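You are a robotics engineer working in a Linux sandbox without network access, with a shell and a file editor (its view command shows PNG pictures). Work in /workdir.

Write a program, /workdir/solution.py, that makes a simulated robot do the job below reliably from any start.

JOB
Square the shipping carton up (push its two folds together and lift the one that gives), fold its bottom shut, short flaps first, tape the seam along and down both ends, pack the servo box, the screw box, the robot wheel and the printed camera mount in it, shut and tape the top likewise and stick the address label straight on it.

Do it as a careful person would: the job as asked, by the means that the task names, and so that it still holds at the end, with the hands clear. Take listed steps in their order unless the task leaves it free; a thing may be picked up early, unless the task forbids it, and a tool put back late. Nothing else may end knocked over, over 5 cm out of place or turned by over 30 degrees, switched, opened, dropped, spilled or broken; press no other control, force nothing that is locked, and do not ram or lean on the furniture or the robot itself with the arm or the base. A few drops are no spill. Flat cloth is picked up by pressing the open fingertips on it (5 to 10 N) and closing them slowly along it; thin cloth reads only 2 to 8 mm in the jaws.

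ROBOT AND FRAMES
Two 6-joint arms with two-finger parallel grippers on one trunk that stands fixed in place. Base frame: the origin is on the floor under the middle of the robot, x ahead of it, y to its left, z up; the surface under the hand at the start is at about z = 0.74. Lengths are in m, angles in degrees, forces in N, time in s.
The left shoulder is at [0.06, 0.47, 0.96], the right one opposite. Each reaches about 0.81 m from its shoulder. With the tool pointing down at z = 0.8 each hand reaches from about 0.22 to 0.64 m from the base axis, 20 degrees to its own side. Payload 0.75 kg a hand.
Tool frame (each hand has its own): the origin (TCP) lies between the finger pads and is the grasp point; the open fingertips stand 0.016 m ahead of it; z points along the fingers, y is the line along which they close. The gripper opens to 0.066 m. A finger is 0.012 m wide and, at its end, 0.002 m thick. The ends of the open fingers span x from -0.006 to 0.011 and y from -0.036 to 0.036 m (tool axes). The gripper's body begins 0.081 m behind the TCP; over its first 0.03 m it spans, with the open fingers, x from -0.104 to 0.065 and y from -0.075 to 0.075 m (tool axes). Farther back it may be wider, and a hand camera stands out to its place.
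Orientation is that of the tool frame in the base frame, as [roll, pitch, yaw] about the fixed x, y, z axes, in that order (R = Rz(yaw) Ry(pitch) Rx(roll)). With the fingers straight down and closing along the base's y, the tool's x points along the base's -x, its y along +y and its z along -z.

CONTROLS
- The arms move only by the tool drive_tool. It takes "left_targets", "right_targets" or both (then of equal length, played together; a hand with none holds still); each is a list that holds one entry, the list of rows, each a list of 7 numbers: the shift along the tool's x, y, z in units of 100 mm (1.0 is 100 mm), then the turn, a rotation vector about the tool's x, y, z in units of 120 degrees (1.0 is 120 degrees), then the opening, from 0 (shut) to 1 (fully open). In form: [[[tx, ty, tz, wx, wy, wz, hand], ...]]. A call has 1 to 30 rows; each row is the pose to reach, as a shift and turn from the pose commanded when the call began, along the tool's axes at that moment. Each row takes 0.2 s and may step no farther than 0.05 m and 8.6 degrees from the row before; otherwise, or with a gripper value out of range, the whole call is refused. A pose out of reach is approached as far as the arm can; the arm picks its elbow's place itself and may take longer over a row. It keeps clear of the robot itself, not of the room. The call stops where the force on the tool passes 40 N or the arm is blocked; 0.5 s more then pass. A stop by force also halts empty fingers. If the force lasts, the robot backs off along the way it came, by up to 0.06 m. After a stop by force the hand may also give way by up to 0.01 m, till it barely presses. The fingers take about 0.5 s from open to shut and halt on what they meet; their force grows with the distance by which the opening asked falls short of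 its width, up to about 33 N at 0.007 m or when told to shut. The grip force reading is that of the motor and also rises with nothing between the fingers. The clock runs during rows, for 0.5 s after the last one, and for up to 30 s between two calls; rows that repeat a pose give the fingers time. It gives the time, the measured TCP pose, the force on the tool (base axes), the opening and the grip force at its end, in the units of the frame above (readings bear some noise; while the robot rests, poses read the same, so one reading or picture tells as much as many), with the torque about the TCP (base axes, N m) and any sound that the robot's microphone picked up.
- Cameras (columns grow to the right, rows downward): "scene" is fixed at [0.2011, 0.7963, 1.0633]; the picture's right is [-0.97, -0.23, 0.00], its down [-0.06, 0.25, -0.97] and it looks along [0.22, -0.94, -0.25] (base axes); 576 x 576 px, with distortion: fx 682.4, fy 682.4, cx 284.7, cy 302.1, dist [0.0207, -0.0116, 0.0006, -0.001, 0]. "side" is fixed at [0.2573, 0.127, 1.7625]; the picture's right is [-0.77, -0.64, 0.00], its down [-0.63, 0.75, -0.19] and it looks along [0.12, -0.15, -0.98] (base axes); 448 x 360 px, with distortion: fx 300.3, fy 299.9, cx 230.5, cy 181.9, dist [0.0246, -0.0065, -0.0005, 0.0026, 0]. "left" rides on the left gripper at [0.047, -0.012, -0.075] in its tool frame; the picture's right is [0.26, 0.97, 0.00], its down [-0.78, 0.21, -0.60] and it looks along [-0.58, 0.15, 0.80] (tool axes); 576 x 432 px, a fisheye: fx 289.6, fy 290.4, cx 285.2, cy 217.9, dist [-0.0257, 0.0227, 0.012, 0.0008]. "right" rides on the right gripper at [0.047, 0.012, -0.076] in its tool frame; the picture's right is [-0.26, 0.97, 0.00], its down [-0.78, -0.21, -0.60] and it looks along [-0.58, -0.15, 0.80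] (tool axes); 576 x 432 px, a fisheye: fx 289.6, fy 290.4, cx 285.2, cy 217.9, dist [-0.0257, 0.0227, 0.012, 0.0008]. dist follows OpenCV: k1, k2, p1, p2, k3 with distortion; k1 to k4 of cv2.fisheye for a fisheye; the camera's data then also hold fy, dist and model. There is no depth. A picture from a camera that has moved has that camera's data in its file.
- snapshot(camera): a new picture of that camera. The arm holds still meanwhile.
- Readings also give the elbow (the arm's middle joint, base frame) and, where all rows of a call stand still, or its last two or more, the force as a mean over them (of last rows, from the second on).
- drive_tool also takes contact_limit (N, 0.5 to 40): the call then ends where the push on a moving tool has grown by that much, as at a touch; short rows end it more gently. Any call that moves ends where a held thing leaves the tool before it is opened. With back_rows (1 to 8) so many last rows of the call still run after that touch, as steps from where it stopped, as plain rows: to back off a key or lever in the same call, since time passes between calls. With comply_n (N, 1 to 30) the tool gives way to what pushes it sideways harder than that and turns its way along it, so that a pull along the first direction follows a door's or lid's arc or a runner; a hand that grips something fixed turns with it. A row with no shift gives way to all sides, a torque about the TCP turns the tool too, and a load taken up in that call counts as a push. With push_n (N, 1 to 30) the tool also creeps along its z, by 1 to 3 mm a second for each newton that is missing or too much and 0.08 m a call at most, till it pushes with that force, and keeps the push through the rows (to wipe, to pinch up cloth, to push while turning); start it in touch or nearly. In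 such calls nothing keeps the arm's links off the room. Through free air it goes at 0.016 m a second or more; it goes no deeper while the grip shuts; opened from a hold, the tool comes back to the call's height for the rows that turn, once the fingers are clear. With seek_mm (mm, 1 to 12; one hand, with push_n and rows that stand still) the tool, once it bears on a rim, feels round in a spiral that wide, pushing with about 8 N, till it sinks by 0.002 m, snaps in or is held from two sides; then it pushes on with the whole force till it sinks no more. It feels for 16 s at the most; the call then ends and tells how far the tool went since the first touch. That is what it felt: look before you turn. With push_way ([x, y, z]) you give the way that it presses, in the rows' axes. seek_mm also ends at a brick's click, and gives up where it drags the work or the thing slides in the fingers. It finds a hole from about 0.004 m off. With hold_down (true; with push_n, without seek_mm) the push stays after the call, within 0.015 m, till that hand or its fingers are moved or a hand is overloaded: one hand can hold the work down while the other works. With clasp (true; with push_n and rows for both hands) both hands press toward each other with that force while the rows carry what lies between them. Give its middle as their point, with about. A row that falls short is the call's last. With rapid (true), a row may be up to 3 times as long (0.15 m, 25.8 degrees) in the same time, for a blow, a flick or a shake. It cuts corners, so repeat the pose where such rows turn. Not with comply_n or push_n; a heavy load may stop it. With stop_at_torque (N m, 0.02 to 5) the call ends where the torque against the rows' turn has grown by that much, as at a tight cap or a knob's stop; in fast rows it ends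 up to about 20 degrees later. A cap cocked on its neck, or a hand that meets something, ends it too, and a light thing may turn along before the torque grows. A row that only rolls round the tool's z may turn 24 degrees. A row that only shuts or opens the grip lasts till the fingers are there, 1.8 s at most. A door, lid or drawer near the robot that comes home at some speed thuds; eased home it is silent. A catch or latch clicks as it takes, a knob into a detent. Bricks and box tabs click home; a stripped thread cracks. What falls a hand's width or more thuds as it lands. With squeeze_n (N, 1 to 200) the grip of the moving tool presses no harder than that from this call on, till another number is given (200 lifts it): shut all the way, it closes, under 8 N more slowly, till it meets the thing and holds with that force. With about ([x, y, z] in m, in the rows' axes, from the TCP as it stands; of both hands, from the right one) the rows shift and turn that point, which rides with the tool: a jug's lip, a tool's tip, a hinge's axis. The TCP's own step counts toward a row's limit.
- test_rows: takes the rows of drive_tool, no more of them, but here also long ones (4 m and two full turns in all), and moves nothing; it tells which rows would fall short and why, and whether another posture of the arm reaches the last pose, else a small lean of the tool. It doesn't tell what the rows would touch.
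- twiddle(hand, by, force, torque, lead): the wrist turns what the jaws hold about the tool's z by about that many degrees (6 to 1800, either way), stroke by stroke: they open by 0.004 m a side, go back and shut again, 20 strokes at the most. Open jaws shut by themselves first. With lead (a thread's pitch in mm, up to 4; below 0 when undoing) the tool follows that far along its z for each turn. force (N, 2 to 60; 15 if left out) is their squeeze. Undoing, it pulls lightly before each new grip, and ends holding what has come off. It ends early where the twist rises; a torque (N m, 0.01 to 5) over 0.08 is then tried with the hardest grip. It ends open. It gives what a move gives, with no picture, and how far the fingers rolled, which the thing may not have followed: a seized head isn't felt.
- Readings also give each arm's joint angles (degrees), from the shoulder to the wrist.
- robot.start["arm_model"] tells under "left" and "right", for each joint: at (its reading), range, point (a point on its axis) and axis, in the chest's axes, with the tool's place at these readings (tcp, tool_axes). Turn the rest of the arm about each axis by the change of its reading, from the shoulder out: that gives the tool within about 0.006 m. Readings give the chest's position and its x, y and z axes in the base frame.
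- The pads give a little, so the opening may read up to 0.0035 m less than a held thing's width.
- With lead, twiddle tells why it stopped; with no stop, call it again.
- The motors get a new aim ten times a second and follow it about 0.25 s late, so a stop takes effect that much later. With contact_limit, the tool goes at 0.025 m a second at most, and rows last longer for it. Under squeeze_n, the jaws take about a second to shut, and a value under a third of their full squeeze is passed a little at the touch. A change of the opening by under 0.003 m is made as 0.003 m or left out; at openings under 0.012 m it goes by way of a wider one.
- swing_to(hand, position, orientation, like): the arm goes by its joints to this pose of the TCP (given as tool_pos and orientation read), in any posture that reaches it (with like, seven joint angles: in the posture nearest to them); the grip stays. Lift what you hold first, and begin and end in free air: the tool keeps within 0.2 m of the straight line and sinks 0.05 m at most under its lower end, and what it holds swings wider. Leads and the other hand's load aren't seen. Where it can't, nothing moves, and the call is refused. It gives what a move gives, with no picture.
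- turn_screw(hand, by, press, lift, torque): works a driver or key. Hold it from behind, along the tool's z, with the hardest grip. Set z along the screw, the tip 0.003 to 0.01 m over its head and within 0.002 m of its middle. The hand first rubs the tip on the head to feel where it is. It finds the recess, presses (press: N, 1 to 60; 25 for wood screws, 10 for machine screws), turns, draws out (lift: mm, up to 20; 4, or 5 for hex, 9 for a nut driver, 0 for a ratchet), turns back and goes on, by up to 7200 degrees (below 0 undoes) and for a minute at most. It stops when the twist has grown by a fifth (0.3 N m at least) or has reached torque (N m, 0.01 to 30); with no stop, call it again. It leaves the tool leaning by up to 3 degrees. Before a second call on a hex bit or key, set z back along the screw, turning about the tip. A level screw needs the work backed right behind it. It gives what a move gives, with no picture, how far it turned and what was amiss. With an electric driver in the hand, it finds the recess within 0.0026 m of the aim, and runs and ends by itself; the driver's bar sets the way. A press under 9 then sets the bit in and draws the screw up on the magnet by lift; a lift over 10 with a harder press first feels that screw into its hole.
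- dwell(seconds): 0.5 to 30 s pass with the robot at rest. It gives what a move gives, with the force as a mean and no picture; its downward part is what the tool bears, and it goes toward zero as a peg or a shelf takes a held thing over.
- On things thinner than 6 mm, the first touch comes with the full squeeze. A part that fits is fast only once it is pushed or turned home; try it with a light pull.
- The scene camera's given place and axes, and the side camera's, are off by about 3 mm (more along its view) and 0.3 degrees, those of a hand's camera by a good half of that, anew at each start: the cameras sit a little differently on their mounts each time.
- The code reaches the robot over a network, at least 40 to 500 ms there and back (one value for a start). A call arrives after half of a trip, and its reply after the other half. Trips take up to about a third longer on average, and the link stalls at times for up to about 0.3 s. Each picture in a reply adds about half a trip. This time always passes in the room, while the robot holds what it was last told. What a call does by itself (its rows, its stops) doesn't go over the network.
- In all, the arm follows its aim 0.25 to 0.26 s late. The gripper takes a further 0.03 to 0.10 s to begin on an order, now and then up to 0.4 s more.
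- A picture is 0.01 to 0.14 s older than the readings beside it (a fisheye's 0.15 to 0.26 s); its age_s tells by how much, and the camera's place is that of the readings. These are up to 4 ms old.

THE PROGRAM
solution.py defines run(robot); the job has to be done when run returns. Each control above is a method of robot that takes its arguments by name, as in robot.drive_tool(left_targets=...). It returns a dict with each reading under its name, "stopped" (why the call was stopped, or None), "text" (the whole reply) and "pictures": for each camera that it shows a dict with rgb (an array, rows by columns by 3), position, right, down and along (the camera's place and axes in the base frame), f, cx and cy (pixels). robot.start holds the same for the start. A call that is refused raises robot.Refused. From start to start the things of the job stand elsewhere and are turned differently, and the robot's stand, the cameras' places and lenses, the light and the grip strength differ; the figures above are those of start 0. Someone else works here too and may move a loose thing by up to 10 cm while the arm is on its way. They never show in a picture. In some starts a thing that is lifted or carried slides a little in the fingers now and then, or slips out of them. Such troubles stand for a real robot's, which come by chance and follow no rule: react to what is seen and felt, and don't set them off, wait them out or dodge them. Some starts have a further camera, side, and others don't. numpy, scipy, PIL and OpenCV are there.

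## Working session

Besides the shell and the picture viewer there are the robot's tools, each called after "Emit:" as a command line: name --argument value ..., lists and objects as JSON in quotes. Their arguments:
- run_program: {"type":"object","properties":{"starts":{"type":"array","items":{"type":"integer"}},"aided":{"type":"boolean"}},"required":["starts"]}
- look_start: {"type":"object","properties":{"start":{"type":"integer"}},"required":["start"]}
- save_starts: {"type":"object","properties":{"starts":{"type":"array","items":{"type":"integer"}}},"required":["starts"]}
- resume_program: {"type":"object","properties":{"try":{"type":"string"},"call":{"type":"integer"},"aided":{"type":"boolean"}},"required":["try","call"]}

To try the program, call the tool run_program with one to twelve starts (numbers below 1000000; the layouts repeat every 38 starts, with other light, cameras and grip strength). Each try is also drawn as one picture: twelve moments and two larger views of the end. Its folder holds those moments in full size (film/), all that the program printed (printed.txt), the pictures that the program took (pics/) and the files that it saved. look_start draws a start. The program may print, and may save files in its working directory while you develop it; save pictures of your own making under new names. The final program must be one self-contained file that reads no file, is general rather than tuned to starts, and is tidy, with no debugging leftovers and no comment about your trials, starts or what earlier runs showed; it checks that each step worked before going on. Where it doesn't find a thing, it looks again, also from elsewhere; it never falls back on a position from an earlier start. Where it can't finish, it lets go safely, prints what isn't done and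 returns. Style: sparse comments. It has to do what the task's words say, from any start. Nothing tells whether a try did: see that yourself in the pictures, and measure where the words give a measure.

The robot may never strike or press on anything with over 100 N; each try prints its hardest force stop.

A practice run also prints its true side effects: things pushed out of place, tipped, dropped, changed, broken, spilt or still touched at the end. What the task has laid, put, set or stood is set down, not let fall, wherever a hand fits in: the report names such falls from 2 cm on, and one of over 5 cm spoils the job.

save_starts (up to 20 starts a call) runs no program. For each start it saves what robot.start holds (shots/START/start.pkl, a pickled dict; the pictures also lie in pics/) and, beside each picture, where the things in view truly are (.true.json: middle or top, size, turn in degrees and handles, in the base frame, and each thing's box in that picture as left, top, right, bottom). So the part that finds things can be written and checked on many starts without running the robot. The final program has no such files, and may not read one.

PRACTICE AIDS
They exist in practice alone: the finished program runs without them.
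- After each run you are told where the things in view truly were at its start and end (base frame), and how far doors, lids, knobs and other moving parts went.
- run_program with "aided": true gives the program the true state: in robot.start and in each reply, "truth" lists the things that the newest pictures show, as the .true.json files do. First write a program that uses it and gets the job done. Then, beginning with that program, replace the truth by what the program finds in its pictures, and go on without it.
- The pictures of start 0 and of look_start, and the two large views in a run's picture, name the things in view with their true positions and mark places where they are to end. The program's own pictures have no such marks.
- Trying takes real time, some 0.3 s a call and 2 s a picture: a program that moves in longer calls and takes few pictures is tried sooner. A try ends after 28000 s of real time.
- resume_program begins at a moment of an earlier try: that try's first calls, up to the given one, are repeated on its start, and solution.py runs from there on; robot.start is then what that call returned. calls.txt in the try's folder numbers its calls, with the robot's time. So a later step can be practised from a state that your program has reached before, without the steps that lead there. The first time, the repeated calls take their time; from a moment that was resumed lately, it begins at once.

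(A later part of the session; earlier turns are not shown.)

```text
truly, parts that move: shipping carton back wall turns from 90 (shut) to 0 (open) degrees: 178 at the start, 45 to 178 on the way, 88.7 at the end; shipping carton back top flap turns from 90 (shut) to 0 (open) degrees: 0 at the start, -66 to 90.3 on the way, 90.2 at the end; shipping carton right wall turns from 90 (shut) to 0 (open) degrees: 2 at the start, 2 to 135 on the way, 91.3 at the end; shipping carton left wall turns from 90 (shut) to 0 (open) degrees: 2 at the start, 2 to 135 on the way, 91.3 at the end; shipping carton back bottom flap turns from 90 (shut) to 0 (open) degrees: 0 at the start, -8.6 to 90.3 on the way, 90 at the end; shipping carton front top flap turns from 90 (shut) to 0 (open) degrees: 0 at the start, -60.8 to 90.3 on the way, 90.3 at the end; shipping carton left top flap turns from 90 (shut) to 0 (open) degrees: 0 at the start, -0.3 to 153.2 on the way, 91.5 at the end; shipping carton right bottom flap turns from 90 (shut) to 0 (open) degrees: -0 at the start, -0.1 to 153.9 on the way, 89.7 at the end

start 227: the program ran to its end; ended at 1602 s after 1124 calls; force stops 0; side effects: none; picture: runs/096_start227/film.png
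truly, at the start (base frame, m): shipping carton middle [0.357, -0.115, 0.742], turned -5.0 degrees; servo box middle [0.377, 0.258, 0.754], turned -72.0 degrees; shipping carton inside top [0.354, -0.159, 0.818], turned -5.0 degrees; screw box middle [0.447, 0.077, 0.756], turned -142.0 degrees; robot wheel middle [0.323, 0.144, 0.751], turned 136.0 degrees; printed camera mount middle [0.493, 0.268, 0.757], turned -96.0 degrees; address label middle [0.552, 0.119, 0.815], turned -73.0 degrees; shipping carton left wall middle [0.327, -0.112, 0.748], turned to 2.0 degrees (shut 90.0, open 0.0); shipping carton left bottom flap middle [0.32, -0.197, 0.748], turned to 0.0 degrees (shut 90.0, open 0.0); shipping carton front bottom flap middle [0.35, -0.203, 0.742], turned to 0.0 degrees (shut 90.0, open 0.0); shipping carton left top flap middle [0.334, -0.027, 0.748], turned to 0.0 degrees (shut 90.0, open 0.0); shipping carton front top flap middle [0.365, -0.026, 0.742], turned to 0.0 degrees (shut 90.0, open 0.0); shipping carton back wall middle [0.507, -0.127, 0.751], turned to 178.0 degrees (shut 90.0, open 0.0); shipping carton back bottom flap middle [0.5, -0.215, 0.751], turned to 0.0 degrees (shut 90.0, open 0.0); shipping carton back top flap middle [0.514, -0.038, 0.751], turned to 0.0 degrees (shut 90.0, open 0.0); label feeder middle [0.577, 0.126, 0.777], turned -73.0 degrees
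truly, at the end (base frame, m): shipping carton middle [0.417, -0.135, 0.792], turned -97.0 degrees; servo box middle [0.306, -0.14, 0.76], turned -97.0 degrees; shipping carton inside top [0.34, -0.126, 0.748], turned -97.0 degrees; screw box middle [0.377, -0.148, 0.762], turned -96.0 degrees; robot wheel middle [0.38, -0.085, 0.758], turned -128.0 degrees; address label middle [0.307, -0.124, 0.845], turned 174.0 degrees; shipping carton right top flap middle [0.332, -0.194, 0.839], turned to 90.0 degrees (shut 90.0, open 0.0); shipping carton right wall middle [0.328, -0.232, 0.792], turned to 90.1 degrees (shut 90.0, open 0.0); shipping carton back top flap middle [0.302, -0.121, 0.843], turned to 90.3 degrees (shut 90.0, open 0.0); shipping carton front top flap middle [0.379, -0.131, 0.843], turned to 90.3 degrees (shut 90.0, open 0.0); red tape gun middle [0.465, -0.44, 0.769], turned 2.0 degrees; shipping carton back wall middle [0.264, -0.117, 0.792], turned to 89.9 degrees (shut 90.0, open 0.0); shipping carton left top flap middle [0.348, -0.058, 0.839], turned to 90.0 degrees (shut 90.0, open 0.0); shipping carton back bottom flap middle [0.302, -0.121, 0.742], turned to 90.0 degrees (shut 90.0, open 0.0); shipping carton front bottom flap middle [0.379, -0.131, 0.742], turned to 90.0 degrees (shut 90.0, open 0.0); shipping carton left wall middle [0.353, -0.02, 0.792], turned to 90.1 degrees (shut 90.0, open 0.0)
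truly, parts that move: shipping carton left wall turns from 90 (shut) to 0 (open) degrees: 2 at the start, 2 to 135 on the way, 90.1 at the end; shipping carton left bottom flap turns from 90 (shut) to 0 (open) degrees: 0 at the start, 0 to 156.1 on the way, 89.7 at the end; shipping carton front bottom flap turns from 90 (shut) to 0 (open) degrees: 0 at the start, 0 to 90.3 on the way, 90 at the end; shipping carton left top flap turns from 90 (shut) to 0 (open) degrees: 0 at the start, 0 to 148.1 on the way, 90 at the end; shipping carton front top flap turns from 90 (shut) to 0 (open) degrees: 0 at the start, -71.4 to 90.3 on the way, 90.3 at the end; shipping carton back wall turns from 90 (shut) to 0 (open) degrees: 178 at the start, 45 to 178 on the way, 89.9 at the end; shipping carton back bottom flap turns from 90 (shut) to 0 (open) degrees: 0 at the start, -9.7 to 90.3 on the way, 90 at the end; shipping carton back top flap turns from 90 (shut) to 0 (open) degrees: 0 at the start, -50.4 to 90.3 on the way, 90.3 at the end

start 228: the program ran to its end; ended at 1859 s after 1207 calls; force stops 0; side effects: none; picture: runs/096_start228/film.png
truly, at the start (base frame, m): servo box middle [0.292, 0.128, 0.754], turned -13.0 degrees; shipping carton inside top [0.387, -0.1, 0.818], turned -117.0 degrees; screw box middle [0.409, 0.29, 0.756], turned 156.0 degrees; robot wheel middle [0.391, 0.151, 0.751], turned 16.0 degrees; printed camera mount middle [0.401, 0.064, 0.757], turned 89.0 degrees; address label middle [0.565, 0.12, 0.815], turned -64.0 degrees; shipping carton front bottom flap middle [0.347, -0.08, 0.742], turned to 0.0 degrees (shut 90.0, open 0.0); shipping carton left bottom flap middle [0.364, -0.055, 0.748], turned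 to 0.0 degrees (shut 90.0, open 0.0); shipping carton back bottom flap middle [0.28, -0.214, 0.751], turned to 0.0 degrees (shut 90.0, open 0.0); shipping carton left wall middle [0.44, -0.093, 0.748], turned to 2.0 degrees (shut 90.0, open 0.0); shipping carton back wall middle [0.359, -0.254, 0.751], turned to 178.0 degrees (shut 90.0, open 0.0); shipping carton right bottom flap middle [0.27, -0.242, 0.744], turned to -0.0 degrees (shut 90.0, open 0.0); shipping carton right wall middle [0.346, -0.281, 0.744], turned to 2.0 degrees (shut 90.0, open 0.0); shipping carton left top flap middle [0.516, -0.131, 0.748], turned to 0.0 degrees (shut 90.0, open 0.0); shipping carton front top flap middle [0.506, -0.16, 0.742], turned to 0.0 degrees (shut 90.0, open 0.0); shipping carton back top flap middle [0.439, -0.294, 0.751], turned to 0.0 degrees (shut 90.0, open 0.0)
truly, at the end (base frame, m): shipping carton middle [0.43, -0.14, 0.792], turned -93.0 degrees; servo box middle [0.318, -0.148, 0.76], turned -95.0 degrees; shipping carton inside top [0.354, -0.136, 0.748], turned -93.0 degrees; screw box middle [0.392, -0.154, 0.762], turned -90.0 degrees; robot wheel middle [0.39, -0.089, 0.758], turned 158.0 degrees; printed camera mount middle [0.311, -0.096, 0.765], turned 175.0 degrees; address label middle [0.319, -0.136, 0.845], turned 177.0 degrees; shipping carton right top flap middle [0.349, -0.205, 0.839], turned to 90.0 degrees (shut 90.0, open 0.0); shipping carton right wall middle [0.347, -0.243, 0.792], turned to 89.2 degrees (shut 90.0, open 0.0); shipping carton back top flap middle [0.315, -0.135, 0.843], turned to 90.2 degrees (shut 90.0, open 0.0); shipping carton front top flap middle [0.392, -0.138, 0.843], turned to 90.3 degrees (shut 90.0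, open 0.0); red tape gun middle [0.443, -0.45, 0.769], turned 13.0 degrees; shipping carton back wall middle [0.277, -0.133, 0.792], turned to 90.8 degrees (shut 90.0, open 0.0); shipping carton left top flap middle [0.358, -0.068, 0.839], turned to 90.0 degrees (shut 90.0, open 0.0); shipping carton back bottom flap middle [0.315, -0.135, 0.742], turned to 90.0 degrees (shut 90.0, open 0.0); shipping carton front bottom flap middle [0.392, -0.138, 0.742], turned to 90.0 degrees (shut 90.0, open 0.0)
truly, parts that move: shipping carton front bottom flap turns from 90 (shut) to 0 (open) degrees: 0 at the start, 0 to 90.7 on the way, 90 at the end; shipping carton left bottom flap turns from 90 (shut) to 0 (open) degrees: 0 at the start, 0 to 164.7 on the way, 89.7 at the end; shipping carton back bottom flap turns from 90 (shut) to 0 (open) degrees: 0 at the start, -8.6 to 90.7 on the way, 90 at the end; shipping carton left wall turns from 90 (shut) to 0 (open) degrees: 2 at the start, 2 to 135 on the way, 89.2 at the end; shipping carton back wall turns from 90 (shut) to 0 (open) degrees: 178 at the start, 45 to 178 on the way, 90.8 at the end; shipping carton right bottom flap turns from 90 (shut) to 0 (open) degrees: -0 at the start, -0.5 to 161.9 on the way, 89.7 at the end; shipping carton right wall turns from 90 (shut) to 0 (open) degrees: 2 at the start, 2 to 135 on the way, 89.2 at the end; shipping carton left top flap turns from 90 (shut) to 0 (open) degrees: 0 at the start, 0 to 149.6 on the way, 90 at the end

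start 229: the program ran to its end; ended at 1900 s after 1191 calls; force stops 0; side effects: none; picture: runs/096_start229/film.png
truly, at the start (base frame, m): shipping carton middle [0.392, -0.043, 0.742], turned -77.0 degrees; servo box middle [0.318, 0.176, 0.754], turned -115.0 degrees; shipping carton inside top [0.349, -0.053, 0.818], turned -77.0 degrees; screw box middle [0.414, 0.184, 0.756], turned -37.0 degrees; robot wheel middle [0.418, 0.288, 0.751], turned 68.0 degrees; printed camera mount middle [0.33, 0.297, 0.757], turned 37.0 degrees; address label middle [0.592, 0.253, 0.815], turned -87.0 degrees; shipping carton left bottom flap middle [0.303, -0.032, 0.748], turned to 0.0 degrees (shut 90.0, open 0.0); shipping carton front bottom flap middle [0.305, -0.062, 0.742], turned to 0.0 degrees (shut 90.0, open 0.0); shipping carton left wall middle [0.385, -0.013, 0.748], turned to 2.0 degrees (shut 90.0, open 0.0); shipping carton back bottom flap middle [0.339, -0.208, 0.751], turned to 0.0 degrees (shut 90.0, open 0.0); shipping carton left top flap middle [0.468, 0.005, 0.748], turned to 0.0 degrees (shut 90.0, open 0.0); shipping carton back wall middle [0.425, -0.189, 0.751], turned to 178.0 degrees (shut 90.0, open 0.0); shipping carton front top flap middle [0.479, -0.023, 0.742], turned to 0.0 degrees (shut 90.0, open 0.0); shipping carton back top flap middle [0.512, -0.169, 0.751], turned to 0.0 degrees (shut 90.0, open 0.0); label feeder middle [0.618, 0.255, 0.777], turned -87.0 degrees
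truly, at the end (base frame, m): shipping carton middle [0.451, -0.137, 0.792], turned -100.0 degrees; servo box middle [0.333, -0.159, 0.761], turned -100.0 degrees; shipping carton inside top [0.375, -0.124, 0.748], turned -100.0 degrees; screw box middle [0.406, -0.17, 0.763], turned -100.0 degrees; robot wheel middle [0.415, -0.082, 0.758], turned 162.0 degrees; printed camera mount middle [0.342, -0.079, 0.765], turned 173.0 degrees; address label middle [0.344, -0.12, 0.846], turned 170.0 degrees; shipping carton right top flap middle [0.362, -0.193, 0.839], turned to 90.0 degrees (shut 90.0, open 0.0); shipping carton right wall middle [0.356, -0.231, 0.792], turned to 88.4 degrees (shut 90.0, open 0.0); shipping carton back top flap middle [0.337, -0.121, 0.843], turned to 90.2 degrees (shut 90.0, open 0.0); shipping carton front top flap middle [0.413, -0.13, 0.843], turned to 90.3 degrees (shut 90.0, open 0.0); shipping carton back wall middle [0.299, -0.114, 0.792], turned to 91.6 degrees (shut 90.0, open 0.0); red tape gun middle [0.504, -0.406, 0.769], turned -5.0 degrees; shipping carton left top flap middle [0.388, -0.058, 0.839], turned to 90.0 degrees (shut 90.0, open 0.0); shipping carton back bottom flap middle [0.337, -0.121, 0.742], turned to 90.0 degrees (shut 90.0, open 0.0); shipping carton front bottom flap middle [0.413, -0.13, 0.742], turned to 90.0 degrees (shut 90.0, open 0.0)
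truly, parts that move: shipping carton left bottom flap turns from 90 (shut) to 0 (open) degrees: 0 at the start, 0 to 154.4 on the way, 89.7 at the end; shipping carton front bottom flap turns from 90 (shut) to 0 (open) degrees: 0 at the start, 0 to 90.3 on the way, 90 at the end; shipping carton left wall turns from 90 (shut) to 0 (open) degrees: 2 at the start, 2 to 135 on the way, 88.4 at the end; shipping carton back bottom flap turns from 90 (shut) to 0 (open) degrees: 0 at the start, -11.5 to 90.3 on the way, 90 at the end; shipping carton left top flap turns from 90 (shut) to 0 (open) degrees: 0 at the start, 0 to 150.8 on the way, 90 at the end; shipping carton back wall turns from 90 (shut) to 0 (open) degrees: 178 at the start, 45 to 178 on the way, 91.6 at the end; shipping carton front top flap turns from 90 (shut) to 0 (open) degrees: 0 at the start, -53.4 to 90.3 on the way, 90.3 at the end; shipping carton back top flap turns from 90 (shut) to 0 (open) degrees: 0 at the start, -65.6 to 90.3 on the way, 90.2 at the end

start 230: the program ran to its end; ended at 1257 s after 762 calls; force stops 0; side effects: none; picture: runs/096_start230/film.png
truly, at the start (base frame, m): shipping carton middle [0.465, -0.221, 0.742], turned -112.0 degrees; servo box middle [0.324, 0.038, 0.754], turned -155.0 degrees; shipping carton inside top [0.424, -0.205, 0.818], turned -112.0 degrees; screw box middle [0.334, 0.222, 0.756], turned 131.0 degrees; robot wheel middle [0.425, 0.042, 0.751], turned 156.0 degrees; printed camera mount middle [0.422, 0.129, 0.757], turned 142.0 degrees; address label middle [0.527, 0.044, 0.815], turned -96.0 degrees; label feeder middle [0.553, 0.041, 0.777], turned -96.0 degrees; shipping carton left bottom flap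 middle [0.398, -0.162, 0.748], turned to 0.0 degrees (shut 90.0, open 0.0); shipping carton front bottom flap middle [0.383, -0.188, 0.742], turned to 0.0 degrees (shut 90.0, open 0.0); shipping carton back bottom flap middle [0.327, -0.327, 0.751], turned to 0.0 degrees (shut 90.0, open 0.0); shipping carton left wall middle [0.477, -0.193, 0.748], turned to 2.0 degrees (shut 90.0, open 0.0); shipping carton back wall middle [0.409, -0.36, 0.751], turned to 178.0 degrees (shut 90.0, open 0.0); shipping carton left top flap middle [0.555, -0.225, 0.748], turned to 0.0 degrees (shut 90.0, open 0.0); shipping carton front top flap middle [0.548, -0.255, 0.742], turned to 0.0 degrees (shut 90.0, open 0.0); shipping carton back top flap middle [0.491, -0.394, 0.751], turned to 0.0 degrees (shut 90.0, open 0.0)
truly, at the end (base frame, m): shipping carton middle [0.291, -0.141, 0.792], turned 87.0 degrees; servo box middle [0.46, 0.037, 0.754], turned -89.0 degrees; shipping carton inside top [0.368, -0.145, 0.748], turned 87.0 degrees; screw box middle [0.334, 0.222, 0.756], turned 131.0 degrees; robot wheel middle [0.41, 0.24, 0.751], turned 140.0 degrees; printed camera mount middle [0.422, 0.129, 0.757], turned 142.0 degrees; address label middle [0.527, 0.044, 0.815], turned -96.0 degrees; shipping carton left top flap middle [0.363, -0.248, 0.877], turned to -0.0 degrees (shut 90.0, open 0.0); shipping carton front top flap middle [0.272, -0.14, 0.876], turned to -30.8 degrees (shut 90.0, open 0.0); shipping carton left wall middle [0.363, -0.248, 0.792], turned to 87.5 degrees (shut 90.0, open 0.0); shipping carton back top flap middle [0.469, -0.143, 0.873], turned to -38.3 degrees (shut 90.0, open 0.0); shipping carton left bottom flap middle [0.363, -0.21, 0.746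], turned to 89.8 degrees (shut 90.0, open 0.0); shipping carton back wall middle [0.445, -0.142, 0.792], turned to 92.5 degrees (shut 90.0, open 0.0); shipping carton right top flap middle [0.373, -0.035, 0.877], turned to 0.0 degrees (shut 90.0, open 0.0); shipping carton front bottom flap middle [0.33, -0.143, 0.742], turned to 90.1 degrees (shut 90.0, open 0.0); shipping carton back bottom flap middle [0.407, -0.14, 0.742], turned to 90.1 degrees (shut 90.0, open 0.0)
truly, parts that move: shipping carton left bottom flap turns from 90 (shut) to 0 (open) degrees: 0 at the start, 0 to 154.9 on the way, 89.8 at the end; shipping carton front bottom flap turns from 90 (shut) to 0 (open) degrees: 0 at the start, 0 to 90.4 on the way, 90.1 at the end; shipping carton back bottom flap turns from 90 (shut) to 0 (open) degrees: 0 at the start, -10.8 to 90.3 on the way, 90.1 at the end; shipping carton left wall turns from 90 (shut) to 0 (open) degrees: 2 at the start, 2 to 135 on the way, 87.5 at the end; shipping carton back wall turns from 90 (shut) to 0 (open) degrees: 178 at the start, 45 to 178 on the way, 92.5 at the end; shipping carton left top flap turns from 90 (shut) to 0 (open) degrees: 0 at the start, 0 to 0 on the way, -0 at the end; shipping carton front top flap turns from 90 (shut) to 0 (open) degrees: 0 at the start, -68.9 to 12.7 on the way, -30.8 at the end; shipping carton back top flap turns from 90 (shut) to 0 (open) degrees: 0 at the start, -68 to 7.8 on the way, -38.3 at the end
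Not done: packing the servo box, packing the screw box, packing the robot wheel, packing the camera mount, folding the top, taping the top, sticking the label on, putting the label feeder back (the servo box is out of reach)

start 231: the program ran to its end; ended at 1630 s after 1101 calls; force stops 0; side effects: none; picture: runs/096_start231/film.png
truly, at the start (base frame, m): shipping carton middle [0.457, -0.099, 0.742], turned -109.0 degrees; servo box middle [0.302, 0.055, 0.754], turned -160.0 degrees; shipping carton inside top [0.415, -0.084, 0.818], turned -109.0 degrees; screw box middle [0.322, 0.291, 0.756], turned -98.0 degrees; robot wheel middle [0.372, 0.178, 0.751], turned -68.0 degrees; printed camera mount middle [0.438, 0.083, 0.757], turned 93.0 degrees; address label middle [0.497, 0.291, 0.815], turned -86.0 degrees; shipping carton front bottom flap middle [0.373, -0.069, 0.742], turned to 0.0 degrees (shut 90.0, open 0.0); shipping carton left bottom flap middle [0.387, -0.042, 0.748], turned to 0.0 degrees (shut 90.0, open 0.0); shipping carton back bottom flap middle [0.324, -0.211, 0.751], turned to 0.0 degrees (shut 90.0, open 0.0); shipping carton left wall middle [0.467, -0.07, 0.748], turned to 2.0 degrees (shut 90.0, open 0.0); label feeder middle [0.522, 0.292, 0.777], turned -86.0 degrees; shipping carton right bottom flap middle [0.318, -0.24, 0.744], turned to -0.0 degrees (shut 90.0, open 0.0); shipping carton back wall middle [0.408, -0.24, 0.751], turned to 178.0 degrees (shut 90.0, open 0.0); shipping carton left top flap middle [0.547, -0.098, 0.748], turned to 0.0 degrees (shut 90.0, open 0.0); shipping carton front top flap middle [0.541, -0.128, 0.742], turned to 0.0 degrees (shut 90.0, open 0.0)
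truly, at the end (base frame, m): shipping carton middle [0.435, -0.14, 0.792], turned -96.0 degrees; servo box middle [0.324, -0.159, 0.761], turned -94.0 degrees; shipping carton inside top [0.358, -0.133, 0.748], turned -96.0 degrees; screw box middle [0.394, -0.157, 0.762], turned -93.0 degrees; robot wheel middle [0.397, -0.093, 0.758], turned 103.0 degrees; printed camera mount middle [0.326, -0.093, 0.765], turned -4.0 degrees; address label middle [0.326, -0.133, 0.845], turned 174.0 degrees; shipping carton right top flap middle [0.35, -0.204, 0.839], turned to 89.9 degrees (shut 90.0, open 0.0); shipping carton right wall middle [0.347, -0.242, 0.792], turned to 87.4 degrees (shut 90.0, open 0.0); shipping carton back top flap middle [0.319, -0.135, 0.843], turned to 90.2 degrees (shut 90.0, open 0.0); shipping carton front top flap middle [0.397, -0.136, 0.843], turned to 90.2 degrees (shut 90.0, open 0.0); red tape gun middle [0.455, -0.433, 0.769], turned -6.0 degrees; shipping carton back wall middle [0.281, -0.131, 0.792], turned to 92.6 degrees (shut 90.0, open 0.0); label feeder middle [0.523, 0.292, 0.777], turned -86.0 degrees; shipping carton left top flap middle [0.366, -0.068, 0.839], turned to 89.9 degrees (shut 90.0, open 0.0); shipping carton back bottom flap middle [0.319, -0.135, 0.742], turned to 90.0 degrees (shut 90.0, open 0.0)
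truly, parts that move: shipping carton front bottom flap turns from 90 (shut) to 0 (open) degrees: 0 at the start, 0 to 90.3 on the way, 90 at the end; shipping carton left bottom flap turns from 90 (shut) to 0 (open) degrees: 0 at the start, 0 to 153.2 on the way, 89.7 at the end; shipping carton back bottom flap turns from 90 (shut) to 0 (open) degrees: 0 at the start, -8.4 to 90.3 on the way, 90 at the end; shipping carton left wall turns from 90 (shut) to 0 (open) degrees: 2 at the start, 2 to 135 on the way, 87.4 at the end; shipping carton right bottom flap turns from 90 (shut) to 0 (open) degrees: -0 at the start, -0.1 to 153.9 on the way, 89.7 at the end; shipping carton back wall turns from 90 (shut) to 0 (open) degrees: 178 at the start, 45 to 178 on the way, 92.6 at the end; shipping carton left top flap turns from 90 (shut) to 0 (open) degrees: 0 at the start, 0 to 152.1 on the way, 89.9 at the end; shipping carton front top flap turns from 90 (shut) to 0 (open) degrees: 0 at the start, -65.2 to 90.3 on the way, 90.2 at the end

start 232: the program ran to its end; ended at 1644 s after 1112 calls; force stops 0; side effects: none; picture: runs/096_start232/film.png
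truly, at the start (base frame, m): shipping carton middle [0.43, 0.004, 0.742], turned -92.0 degrees; servo box middle [0.339, 0.165, 0.754], turned 2.0 degrees; shipping carton inside top [0.385, 0.005, 0.818], turned -92.0 degrees; screw box middle [0.375, 0.351, 0.756], turned 37.0 degrees; robot wheel middle [0.436, 0.258, 0.751], turned -33.0 degrees; printed camera mount middle [0.287, 0.364, 0.757], turned -155.0 degrees; address label middle [0.565, 0.264, 0.815], turned -121.0 degrees; shipping carton left bottom flap middle [0.346, 0.036, 0.748], turned to 0.0 degrees (shut 90.0, open 0.0); shipping carton front bottom flap middle [0.341, 0.006, 0.742], turned to 0.0 degrees (shut 90.0, open 0.0); shipping carton back bottom flap middle [0.337, -0.143, 0.751], turned to 0.0 degrees (shut 90.0, open 0.0); shipping carton right bottom flap middle [0.34, -0.174, 0.744], turned to -0.0 degrees (shut 90.0, open 0.0); shipping carton left wall middle [0.431, 0.034, 0.748], turned to 2.0 degrees (shut 90.0, open 0.0); shipping carton back wall middle [0.425, -0.146, 0.751], turned to 178.0 degrees (shut 90.0, open 0.0); shipping carton right wall middle [0.424, -0.176, 0.744], turned to 2.0 degrees (shut 90.0, open 0.0); label feeder middle [0.587, 0.25, 0.777], turned -121.0 degrees; shipping carton left top flap middle [0.516, 0.031, 0.748], turned to 0.0 degrees (shut 90.0, open 0.0)
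truly, at the end (base frame, m): shipping carton middle [0.426, -0.145, 0.792], turned -96.0 degrees; servo box middle [0.311, -0.152, 0.76], turned 83.0 degrees; screw box middle [0.386, -0.164, 0.762], turned 84.0 degrees; robot wheel middle [0.389, -0.095, 0.758], turned -159.0 degrees; printed camera mount middle [0.318, -0.093, 0.765], turned -6.0 degrees; address label middle [0.322, -0.135, 0.845], turned 175.0 degrees; shipping carton right top flap middle [0.343, -0.205, 0.839], turned to 90.0 degrees (shut 90.0, open 0.0); shipping carton right wall middle [0.338, -0.243, 0.792], turned to 89.8 degrees (shut 90.0, open 0.0); shipping carton back top flap middle [0.311, -0.133, 0.843], turned to 90.3 degrees (shut 90.0, open 0.0); shipping carton front top flap middle [0.388, -0.141, 0.843], turned to 90.2 degrees (shut 90.0, open 0.0); red tape gun middle [0.452, -0.379, 0.769], turned 14.0 degrees; shipping carton back wall middle [0.273, -0.129, 0.792], turned to 90.2 degrees (shut 90.0, open 0.0); shipping carton left top flap middle [0.357, -0.068, 0.839], turned to 90.0 degrees (shut 90.0, open 0.0); shipping carton back bottom flap middle [0.311, -0.133, 0.742], turned to 90.0 degrees (shut 90.0, open 0.0); shipping carton front bottom flap middle [0.388, -0.141, 0.742], turned to 90.0 degrees (shut 90.0, open 0.0); label feeder middle [0.587, 0.25, 0.777], turned -121.0 degrees
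truly, parts that move: shipping carton left bottom flap turns from 90 (shut) to 0 (open) degrees: 0 at the start, 0 to 156.4 on the way, 89.7 at the end; shipping carton front bottom flap turns from 90 (shut) to 0 (open) degrees: 0 at the start, 0 to 90.3 on the way, 90 at the end; shipping carton back bottom flap turns from 90 (shut) to 0 (open) degrees: 0 at the start, -8.1 to 90.3 on the way, 90 at the end; shipping carton right bottom flap turns from 90 (shut) to 0 (open) degrees: -0 at the start, -0.2 to 155.2 on the way, 89.7 at the end; shipping carton left wall turns from 90 (shut) to 0 (open) degrees: 2 at the start, 2 to 135 on the way, 89.8 at the end; shipping carton back wall turns from 90 (shut) to 0 (open) degrees: 178 at the start, 45 to 178 on the way, 90.2 at the end; shipping carton right wall turns from 90 (shut) to 0 (open) degrees: 2 at the start, 2 to 135 on the way, 89.8 at the end; shipping carton left top flap turns from 90 (shut) to 0 (open) degrees: 0 at the start, 0 to 148.7 on the way, 90 at the end

start 233: the program ran to its end; ended at 1806 s after 1110 calls; force stops 0; side effects: none; picture: runs/096_start233/film.png
truly, at the start (base frame, m): shipping carton middle [0.351, -0.098, 0.742], turned -63.0 degrees; servo box middle [0.302, 0.077, 0.754], turned -64.0 degrees; shipping carton inside top [0.311, -0.118, 0.818], turned -63.0 degrees; screw box middle [0.346, 0.168, 0.756], turned 28.0 degrees; robot wheel middle [0.354, 0.271, 0.751], turned -15.0 degrees; printed camera mount middle [0.504, 0.011, 0.757], turned 105.0 degrees; address label middle [0.511, 0.219, 0.815], turned -106.0 degrees; shipping carton left wall middle [0.338, -0.071, 0.748], turned to 2.0 degrees (shut 90.0, open 0.0); shipping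 carton left bottom flap middle [0.262, -0.109, 0.748], turned to 0.0 degrees (shut 90.0, open 0.0); shipping carton front bottom flap middle [0.272, -0.138, 0.742], turned to 0.0 degrees (shut 90.0, open 0.0); shipping carton left top flap middle [0.414, -0.033, 0.748], turned to 0.0 degrees (shut 90.0, open 0.0); shipping carton front top flap middle [0.43, -0.058, 0.742], turned to 0.0 degrees (shut 90.0, open 0.0); shipping carton back wall middle [0.418, -0.232, 0.751], turned to 178.0 degrees (shut 90.0, open 0.0); shipping carton back bottom flap middle [0.339, -0.272, 0.751], turned to 0.0 degrees (shut 90.0, open 0.0); shipping carton back top flap middle [0.498, -0.192, 0.751], turned to 0.0 degrees (shut 90.0, open 0.0); label feeder middle [0.536, 0.212, 0.777], turned -106.0 degrees
truly, at the end (base frame, m): shipping carton middle [0.422, -0.136, 0.792], turned -97.0 degrees; servo box middle [0.306, -0.145, 0.761], turned -98.0 degrees; shipping carton inside top [0.346, -0.126, 0.748], turned -97.0 degrees; screw box middle [0.38, -0.147, 0.762], turned 82.0 degrees; robot wheel middle [0.386, -0.084, 0.758], turned -83.0 degrees; printed camera mount middle [0.314, -0.085, 0.765], turned 174.0 degrees; address label middle [0.311, -0.123, 0.845], turned 174.0 degrees; shipping carton right top flap middle [0.338, -0.193, 0.839], turned to 90.0 degrees (shut 90.0, open 0.0); shipping carton right wall middle [0.332, -0.231, 0.792], turned to 90.9 degrees (shut 90.0, open 0.0); shipping carton back top flap middle [0.308, -0.119, 0.843], turned to 90.3 degrees (shut 90.0, open 0.0); shipping carton front top flap middle [0.384, -0.131, 0.843], turned to 90.3 degrees (shut 90.0, open 0.0); shipping carton back wall middle [0.27, -0.114, 0.792], turned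 to 89.1 degrees (shut 90.0, open 0.0); red tape gun middle [0.455, -0.49, 0.769], turned -14.0 degrees; shipping carton left top flap middle [0.354, -0.057, 0.837], turned to 92.8 degrees (shut 90.0, open 0.0); shipping carton back bottom flap middle [0.308, -0.119, 0.742], turned to 90.0 degrees (shut 90.0, open 0.0); shipping carton front bottom flap middle [0.384, -0.131, 0.742], turned to 90.0 degrees (shut 90.0, open 0.0)
truly, parts that move: shipping carton left wall turns from 90 (shut) to 0 (open) degrees: 2 at the start, 2 to 135 on the way, 90.9 at the end; shipping carton left bottom flap turns from 90 (shut) to 0 (open) degrees: 0 at the start, 0 to 157.8 on the way, 89.7 at the end; shipping carton front bottom flap turns from 90 (shut) to 0 (open) degrees: 0 at the start, 0 to 90.3 on the way, 90 at the end; shipping carton left top flap turns from 90 (shut) to 0 (open) degrees: 0 at the start, -0.4 to 156.9 on the way, 92.8 at the end; shipping carton front top flap turns from 90 (shut) to 0 (open) degrees: 0 at the start, -74.7 to 90.3 on the way, 90.3 at the end; shipping carton back wall turns from 90 (shut) to 0 (open) degrees: 178 at the start, 45 to 178 on the way, 89.1 at the end; shipping carton back bottom flap turns from 90 (shut) to 0 (open) degrees: 0 at the start, -10.2 to 90.3 on the way, 90 at the end; shipping carton back top flap turns from 90 (shut) to 0 (open) degrees: 0 at the start, -65.7 to 90.3 on the way, 90.3 at the end

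start 234: the program ran to its end; ended at 1803 s after 1224 calls; force stops 0; side effects: none; picture: runs/096_start234/film.png
truly, at the start (base frame, m): shipping carton middle [0.455, -0.088, 0.742], turned -97.0 degrees; servo box middle [0.33, 0.134, 0.754], turned 110.0 degrees; shipping carton inside top [0.411, -0.083, 0.818], turned -97.0 degrees; screw box middle [0.418, 0.093, 0.756], turned -174.0 degrees; robot wheel middle [0.502, 0.194, 0.751], turned 94.0 degrees; printed camera mount middle [0.439, 0.312, 0.757], turned 21.0 degrees; address label middle [0.617, 0.148, 0.815], turned -76.0 degrees; shipping carton left bottom flap middle [0.374, -0.049, 0.748], turned to 0.0 degrees (shut 90.0, open 0.0); shipping carton front bottom flap middle [0.367, -0.078, 0.742], turned to 0.0 degrees (shut 90.0, open 0.0); shipping carton back bottom flap middle [0.35, -0.227, 0.751], turned to 0.0 degrees (shut 90.0, open 0.0); shipping carton left wall middle [0.459, -0.059, 0.748], turned to 2.0 degrees (shut 90.0, open 0.0); shipping carton back wall middle [0.438, -0.237, 0.751], turned to 178.0 degrees (shut 90.0, open 0.0); shipping carton left top flap middle [0.543, -0.068, 0.748], turned to 0.0 degrees (shut 90.0, open 0.0); shipping carton front top flap middle [0.544, -0.099, 0.742], turned to 0.0 degrees (shut 90.0, open 0.0); label feeder middle [0.642, 0.154, 0.777], turned -76.0 degrees; shipping carton back top flap middle [0.526, -0.248, 0.751], turned to 0.0 degrees (shut 90.0, open 0.0)
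truly, at the end (base frame, m): shipping carton middle [0.451, -0.146, 0.792], turned -100.0 degrees; servo box middle [0.338, -0.147, 0.761], turned 78.0 degrees; shipping carton inside top [0.376, -0.133, 0.748], turned -100.0 degrees; screw box middle [0.409, -0.156, 0.762], turned -102.0 degrees; robot wheel middle [0.419, -0.093, 0.758], turned -173.0 degrees; printed camera mount middle [0.347, -0.089, 0.765], turned 169.0 degrees; address label middle [0.345, -0.124, 0.846], turned 171.0 degrees; shipping carton right top flap middle [0.366, -0.198, 0.838], turned to 91.4 degrees (shut 90.0, open 0.0); shipping carton right wall middle [0.358, -0.235, 0.792], turned to 92.3 degrees (shut 90.0, open 0.0); shipping carton back top flap middle [0.339, -0.12, 0.843], turned to 90.4 degrees (shut 90.0, open 0.0); shipping carton front top flap middle [0.414, -0.139, 0.843], turned to 90.3 degrees (shut 90.0, open 0.0); shipping carton back wall middle [0.301, -0.113, 0.792], turned to 87.7 degrees (shut 90.0, open 0.0); shipping carton left top flap middle [0.386, -0.062, 0.837], turned to 93.5 degrees (shut 90.0, open 0.0); shipping carton back bottom flap middle [0.339, -0.12, 0.742], turned to 90.0 degrees (shut 90.0, open 0.0); shipping carton front bottom flap middle [0.414, -0.139, 0.742], turned to 90.0 degrees (shut 90.0, open 0.0); red tape gun middle [0.503, -0.517, 0.769], turned -6.0 degrees
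truly, parts that move: shipping carton left bottom flap turns from 90 (shut) to 0 (open) degrees: 0 at the start, 0 to 158 on the way, 89.7 at the end; shipping carton front bottom flap turns from 90 (shut) to 0 (open) degrees: 0 at the start, -0.3 to 90.3 on the way, 90 at the end; shipping carton back bottom flap turns from 90 (shut) to 0 (open) degrees: 0 at the start, -8.1 to 90.3 on the way, 90 at the end; shipping carton left wall turns from 90 (shut) to 0 (open) degrees: 2 at the start, 2 to 135 on the way, 92.3 at the end; shipping carton back wall turns from 90 (shut) to 0 (open) degrees: 178 at the start, 45 to 178 on the way, 87.7 at the end; shipping carton left top flap turns from 90 (shut) to 0 (open) degrees: 0 at the start, 0 to 158.5 on the way, 93.5 at the end; shipping carton front top flap turns from 90 (shut) to 0 (open) degrees: 0 at the start, -49.1 to 90.4 on the way, 90.3 at the end; shipping carton back top flap turns from 90 (shut) to 0 (open) degrees: 0 at the start, -69.6 to 90.4 on the way, 90.4 at the end

start 235: the program ran to its end; ended at 1719 s after 1233 calls; force stops 0; side effects: none; picture: runs/096_start235/film.png
truly, at the start (base frame, m): shipping carton middle [0.399, -0.148, 0.742], turned -68.0 degrees; servo box middle [0.302, 0.04, 0.754], turned 161.0 degrees; shipping carton inside top [0.357, -0.164, 0.818], turned -68.0 degrees; screw box middle [0.402, 0.144, 0.756], turned -20.0 degrees; robot wheel middle [0.409, 0.03, 0.751], turned 21.0 degrees; printed camera mount middle [0.565, 0.007, 0.757], turned -36.0 degrees; address label middle [0.559, 0.131, 0.815], turned -65.0 degrees; shipping carton back bottom flap middle [0.372, -0.32, 0.751], turned to 0.0 degrees (shut 90.0, open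 0.0); shipping carton back wall middle [0.454, -0.287, 0.751], turned to 178.0 degrees (shut 90.0, open 0.0); shipping carton right bottom flap middle [0.387, -0.346, 0.744], turned to -0.0 degrees (shut 90.0, open 0.0); shipping carton front bottom flap middle [0.316, -0.181, 0.742], turned to 0.0 degrees (shut 90.0, open 0.0); shipping carton left bottom flap middle [0.309, -0.151, 0.748], turned to 0.0 degrees (shut 90.0, open 0.0); shipping carton left wall middle [0.387, -0.12, 0.748], turned to 2.0 degrees (shut 90.0, open 0.0); shipping carton left top flap middle [0.466, -0.088, 0.748], turned to 0.0 degrees (shut 90.0, open 0.0); shipping carton back top flap middle [0.537, -0.254, 0.751], turned to 0.0 degrees (shut 90.0, open 0.0); label feeder middle [0.582, 0.142, 0.777], turned -65.0 degrees
truly, at the end (base frame, m): shipping carton middle [0.43, -0.137, 0.792], turned -95.0 degrees; servo box middle [0.317, -0.144, 0.76], turned 83.0 degrees; shipping carton inside top [0.353, -0.13, 0.748], turned -95.0 degrees; screw box middle [0.388, -0.138, 0.761], turned -93.0 degrees; robot wheel middle [0.391, -0.083, 0.758], turned -137.0 degrees; printed camera mount middle [0.32, -0.09, 0.765], turned -7.0 degrees; address label middle [0.323, -0.131, 0.845], turned 175.0 degrees; shipping carton right top flap middle [0.347, -0.199, 0.839], turned to 89.9 degrees (shut 90.0, open 0.0); shipping carton right wall middle [0.344, -0.237, 0.792], turned to 89.6 degrees (shut 90.0, open 0.0); shipping carton back top flap middle [0.315, -0.127, 0.843], turned to 90.2 degrees (shut 90.0, open 0.0); shipping carton front top flap middle [0.392, -0.133, 0.843], turned to 90.1 degrees (shut 90.0, open 0.0); red tape gun middle [0.436, -0.471, 0.769], turned 10.0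 degrees; shipping carton back wall middle [0.277, -0.124, 0.792], turned to 90.4 degrees (shut 90.0, open 0.0); shipping carton left top flap middle [0.359, -0.062, 0.839], turned to 89.9 degrees (shut 90.0, open 0.0); shipping carton back bottom flap middle [0.315, -0.127, 0.742], turned to 90.0 degrees (shut 90.0, open 0.0); shipping carton front bottom flap middle [0.392, -0.133, 0.742], turned to 90.0 degrees (shut 90.0, open 0.0)
truly, parts that move: shipping carton back bottom flap turns from 90 (shut) to 0 (open) degrees: 0 at the start, -9 to 90.5 on the way, 90 at the end; shipping carton back wall turns from 90 (shut) to 0 (open) degrees: 178 at the start, 45 to 178 on the way, 90.4 at the end; shipping carton right bottom flap turns from 90 (shut) to 0 (open) degrees: -0 at the start, -0.1 to 159.7 on the way, 89.7 at the end; shipping carton front bottom flap turns from 90 (shut) to 0 (open) degrees: 0 at the start, 0 to 90.6 on the way, 90 at the end; shipping carton left bottom flap turns from 90 (shut) to 0 (open) degrees: 0 at the start, 0 to 164.2 on the way, 89.7 at the end; shipping carton left wall turns from 90 (shut) to 0 (open) degrees: 2 at the start, 2 to 135 on the way, 89.6 at the end; shipping carton left top flap turns from 90 (shut) to 0 (open) degrees: 0 at the start, 0 to 155 on the way, 89.9 at the end; shipping carton back top flap turns from 90 (shut) to 0 (open) degrees: 0 at the start, -55.2 to 90.3 on the way, 90.2 at the end
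```

```bash
cd /workdir; for d in runs/096_*; do echo "$d $(wc -c < $d/printed.txt)"; done; cat ver.py ver2.py; python3 ver.py 96 2>&1 | tail -3
```

```text
runs/096_start224 0
runs/096_start225 0
runs/096_start226 0
runs/096_start227 0
runs/096_start228 0
runs/096_start229 0
runs/096_start230 225
runs/096_start231 0
runs/096_start232 0
runs/096_start233 0
runs/096_start234 0
runs/096_start235 0
# ver.py RUN : v/ver_*.png, per start: the packed carton from above and the finished carton from both ends
import sys, re
from tools import *
def crop(f, centre, half=0.15):
    s = Shot(loadpic(f)); px = s.project(np.array([centre]))[0]; r = int(np.clip(290 * half / norm(centre - s.eye), 70, 216))
    im = cv2.copyMakeBorder(cv2.imread(f), 300, 300, 300, 300, cv2.BORDER_CONSTANT); x, y = (px + 300).astype(int)
    return cv2.resize(im[y - r:y + r, x - r:x + r], (250, 250), interpolation=cv2.INTER_AREA)
tiles, labels = [], []
for d in runs(int(sys.argv[1])):
    F = picfiles(d); name = d.split('start')[-1]; J = {f: json.load(open(f[:-4] + '.json')) for f in F}
    ends = [[f for f in F if f.endswith(c + '.png')] for c in ('left', 'right')]
    above = [f for f in ends[1] if norm(vec(*J[f]['position'])[:2] - (0.35, -0.14)) < 0.13 and J[f]['position'][2] > 1.02]
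    best = None
    for f in above[::-1]:
        s = Shot(loadpic(f)); pts = grid((0.28, 0.47), (-0.24, -0.03), 0.004, 0.77); px = s.project(pts)
        if min(s.at(s.colour(c), px).sum() for c in ('yellow', 'blue', 'green', 'orange')) > 8: best = f; break
    last = [e[-1] for e in ends]
    if len(sys.argv) > 2 and int(name) % 38 == 24: last = [e[-1] for e in ends]
    tiles += [crop(best, vec(0.365, -0.135, 0.77), 0.17) if best else np.zeros((250, 250, 3), np.uint8)] + [crop(f, vec(0.365, -0.135, 0.81), 0.16) for f in last]
    labels += [name + ' #' + os.path.basename(best or '0_').split('_')[0], 'left', 'right']
mont(tiles, 'v/ver.png', 6, 1, labels)
# ver2.py RUN : both end walls after the top is taped (top and bottom tails), and the taped bottom
import sys
from tools import *
def crop(f, centre, half):
    s = Shot(loadpic(f)); px = s.project(np.array([centre]))[0]; r = int(np.clip(290 * half / norm(centre - s.eye), 60, 216))
    im = cv2.copyMakeBorder(cv2.imread(f), 300, 300, 300, 300, cv2.BORDER_CONSTANT); x, y = (px + 300).astype(int)
    im = cv2.resize(im[y - r:y + r, x - r:x + r], (190, 190), interpolation=cv2.INTER_AREA)
    return np.clip((im / 255.) ** 0.8 * 255, 0, 255).astype(np.uint8)
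tiles, labels = [], []
for d in runs(int(sys.argv[1])):
    F = picfiles(d); name = d.split('start')[-1]; J = {f: json.load(open(f[:-4] + '.json')) for f in F}
    pairs = []
    for a, b in zip(F, F[1:]):
        if a.endswith('left.png') and b.endswith('right.png'):
            pa, pb, ea, eb = (vec(*J[f][k]) for k in ('position', 'along') for f in (a, b))
            if 0.57 < norm((pa - pb)[:2]) < 0.66 and ea @ eb < -0.7: pairs.append((a, b, (pa + pb) / 2))
    num = lambda f: int(os.path.basename(f).split('_')[0])
    if len(sys.argv) > 2: print(name, [(num(a), round(m[2], 2)) for a, b, m in pairs])
    hi = max(m[2] for *_, m in pairs); lo = min(m[2] for *_, m in pairs)
    bottom, top = [p for p in pairs if p[2][2] > hi - 0.025][-1], [p for p in pairs if p[2][2] < lo + 0.025][-1]
    for (a, b, m), z in ((bottom, 0.89), (top, 0.81)):
        for f, s in ((a, 1), (b, -1)):
            tiles.append(crop(f, vec(m[0], m[1] + 0.08 * s, z), 0.115)); labels.append('%s #%d' % (name, num(f)))
mont(tiles, 'v/ver2.png', 8, 1, labels)
```

View /workdir/v/ver.png

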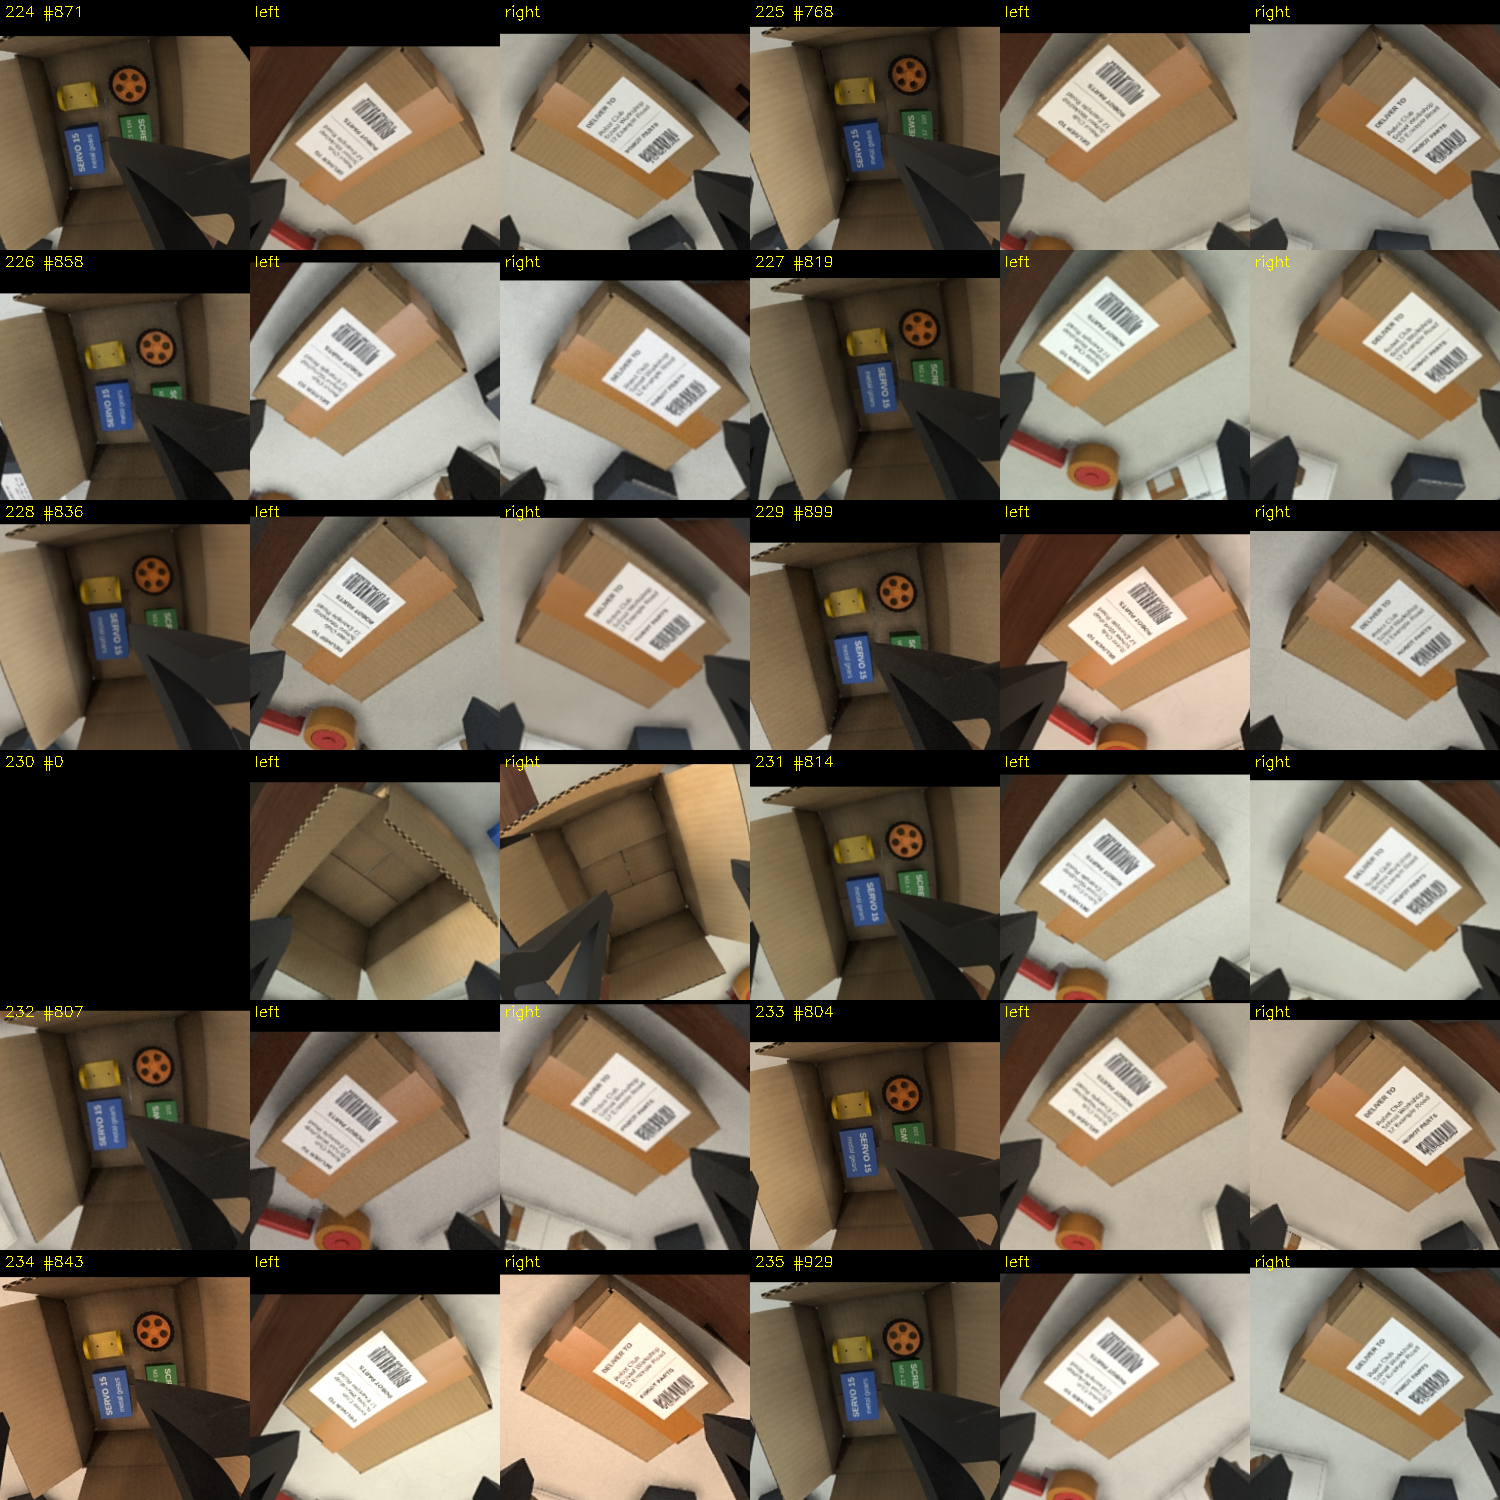

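```bash
cd /workdir && sed -i 's/^for d in runs(int(sys.argv\[1\])):/for d in [d for d in runs(int(sys.argv[1])) if not open(d + "\/printed.txt").read()]:/' ver2.py && python3 ver2.py 96 2>&1 | tail -3
```

```text
(no output)
```

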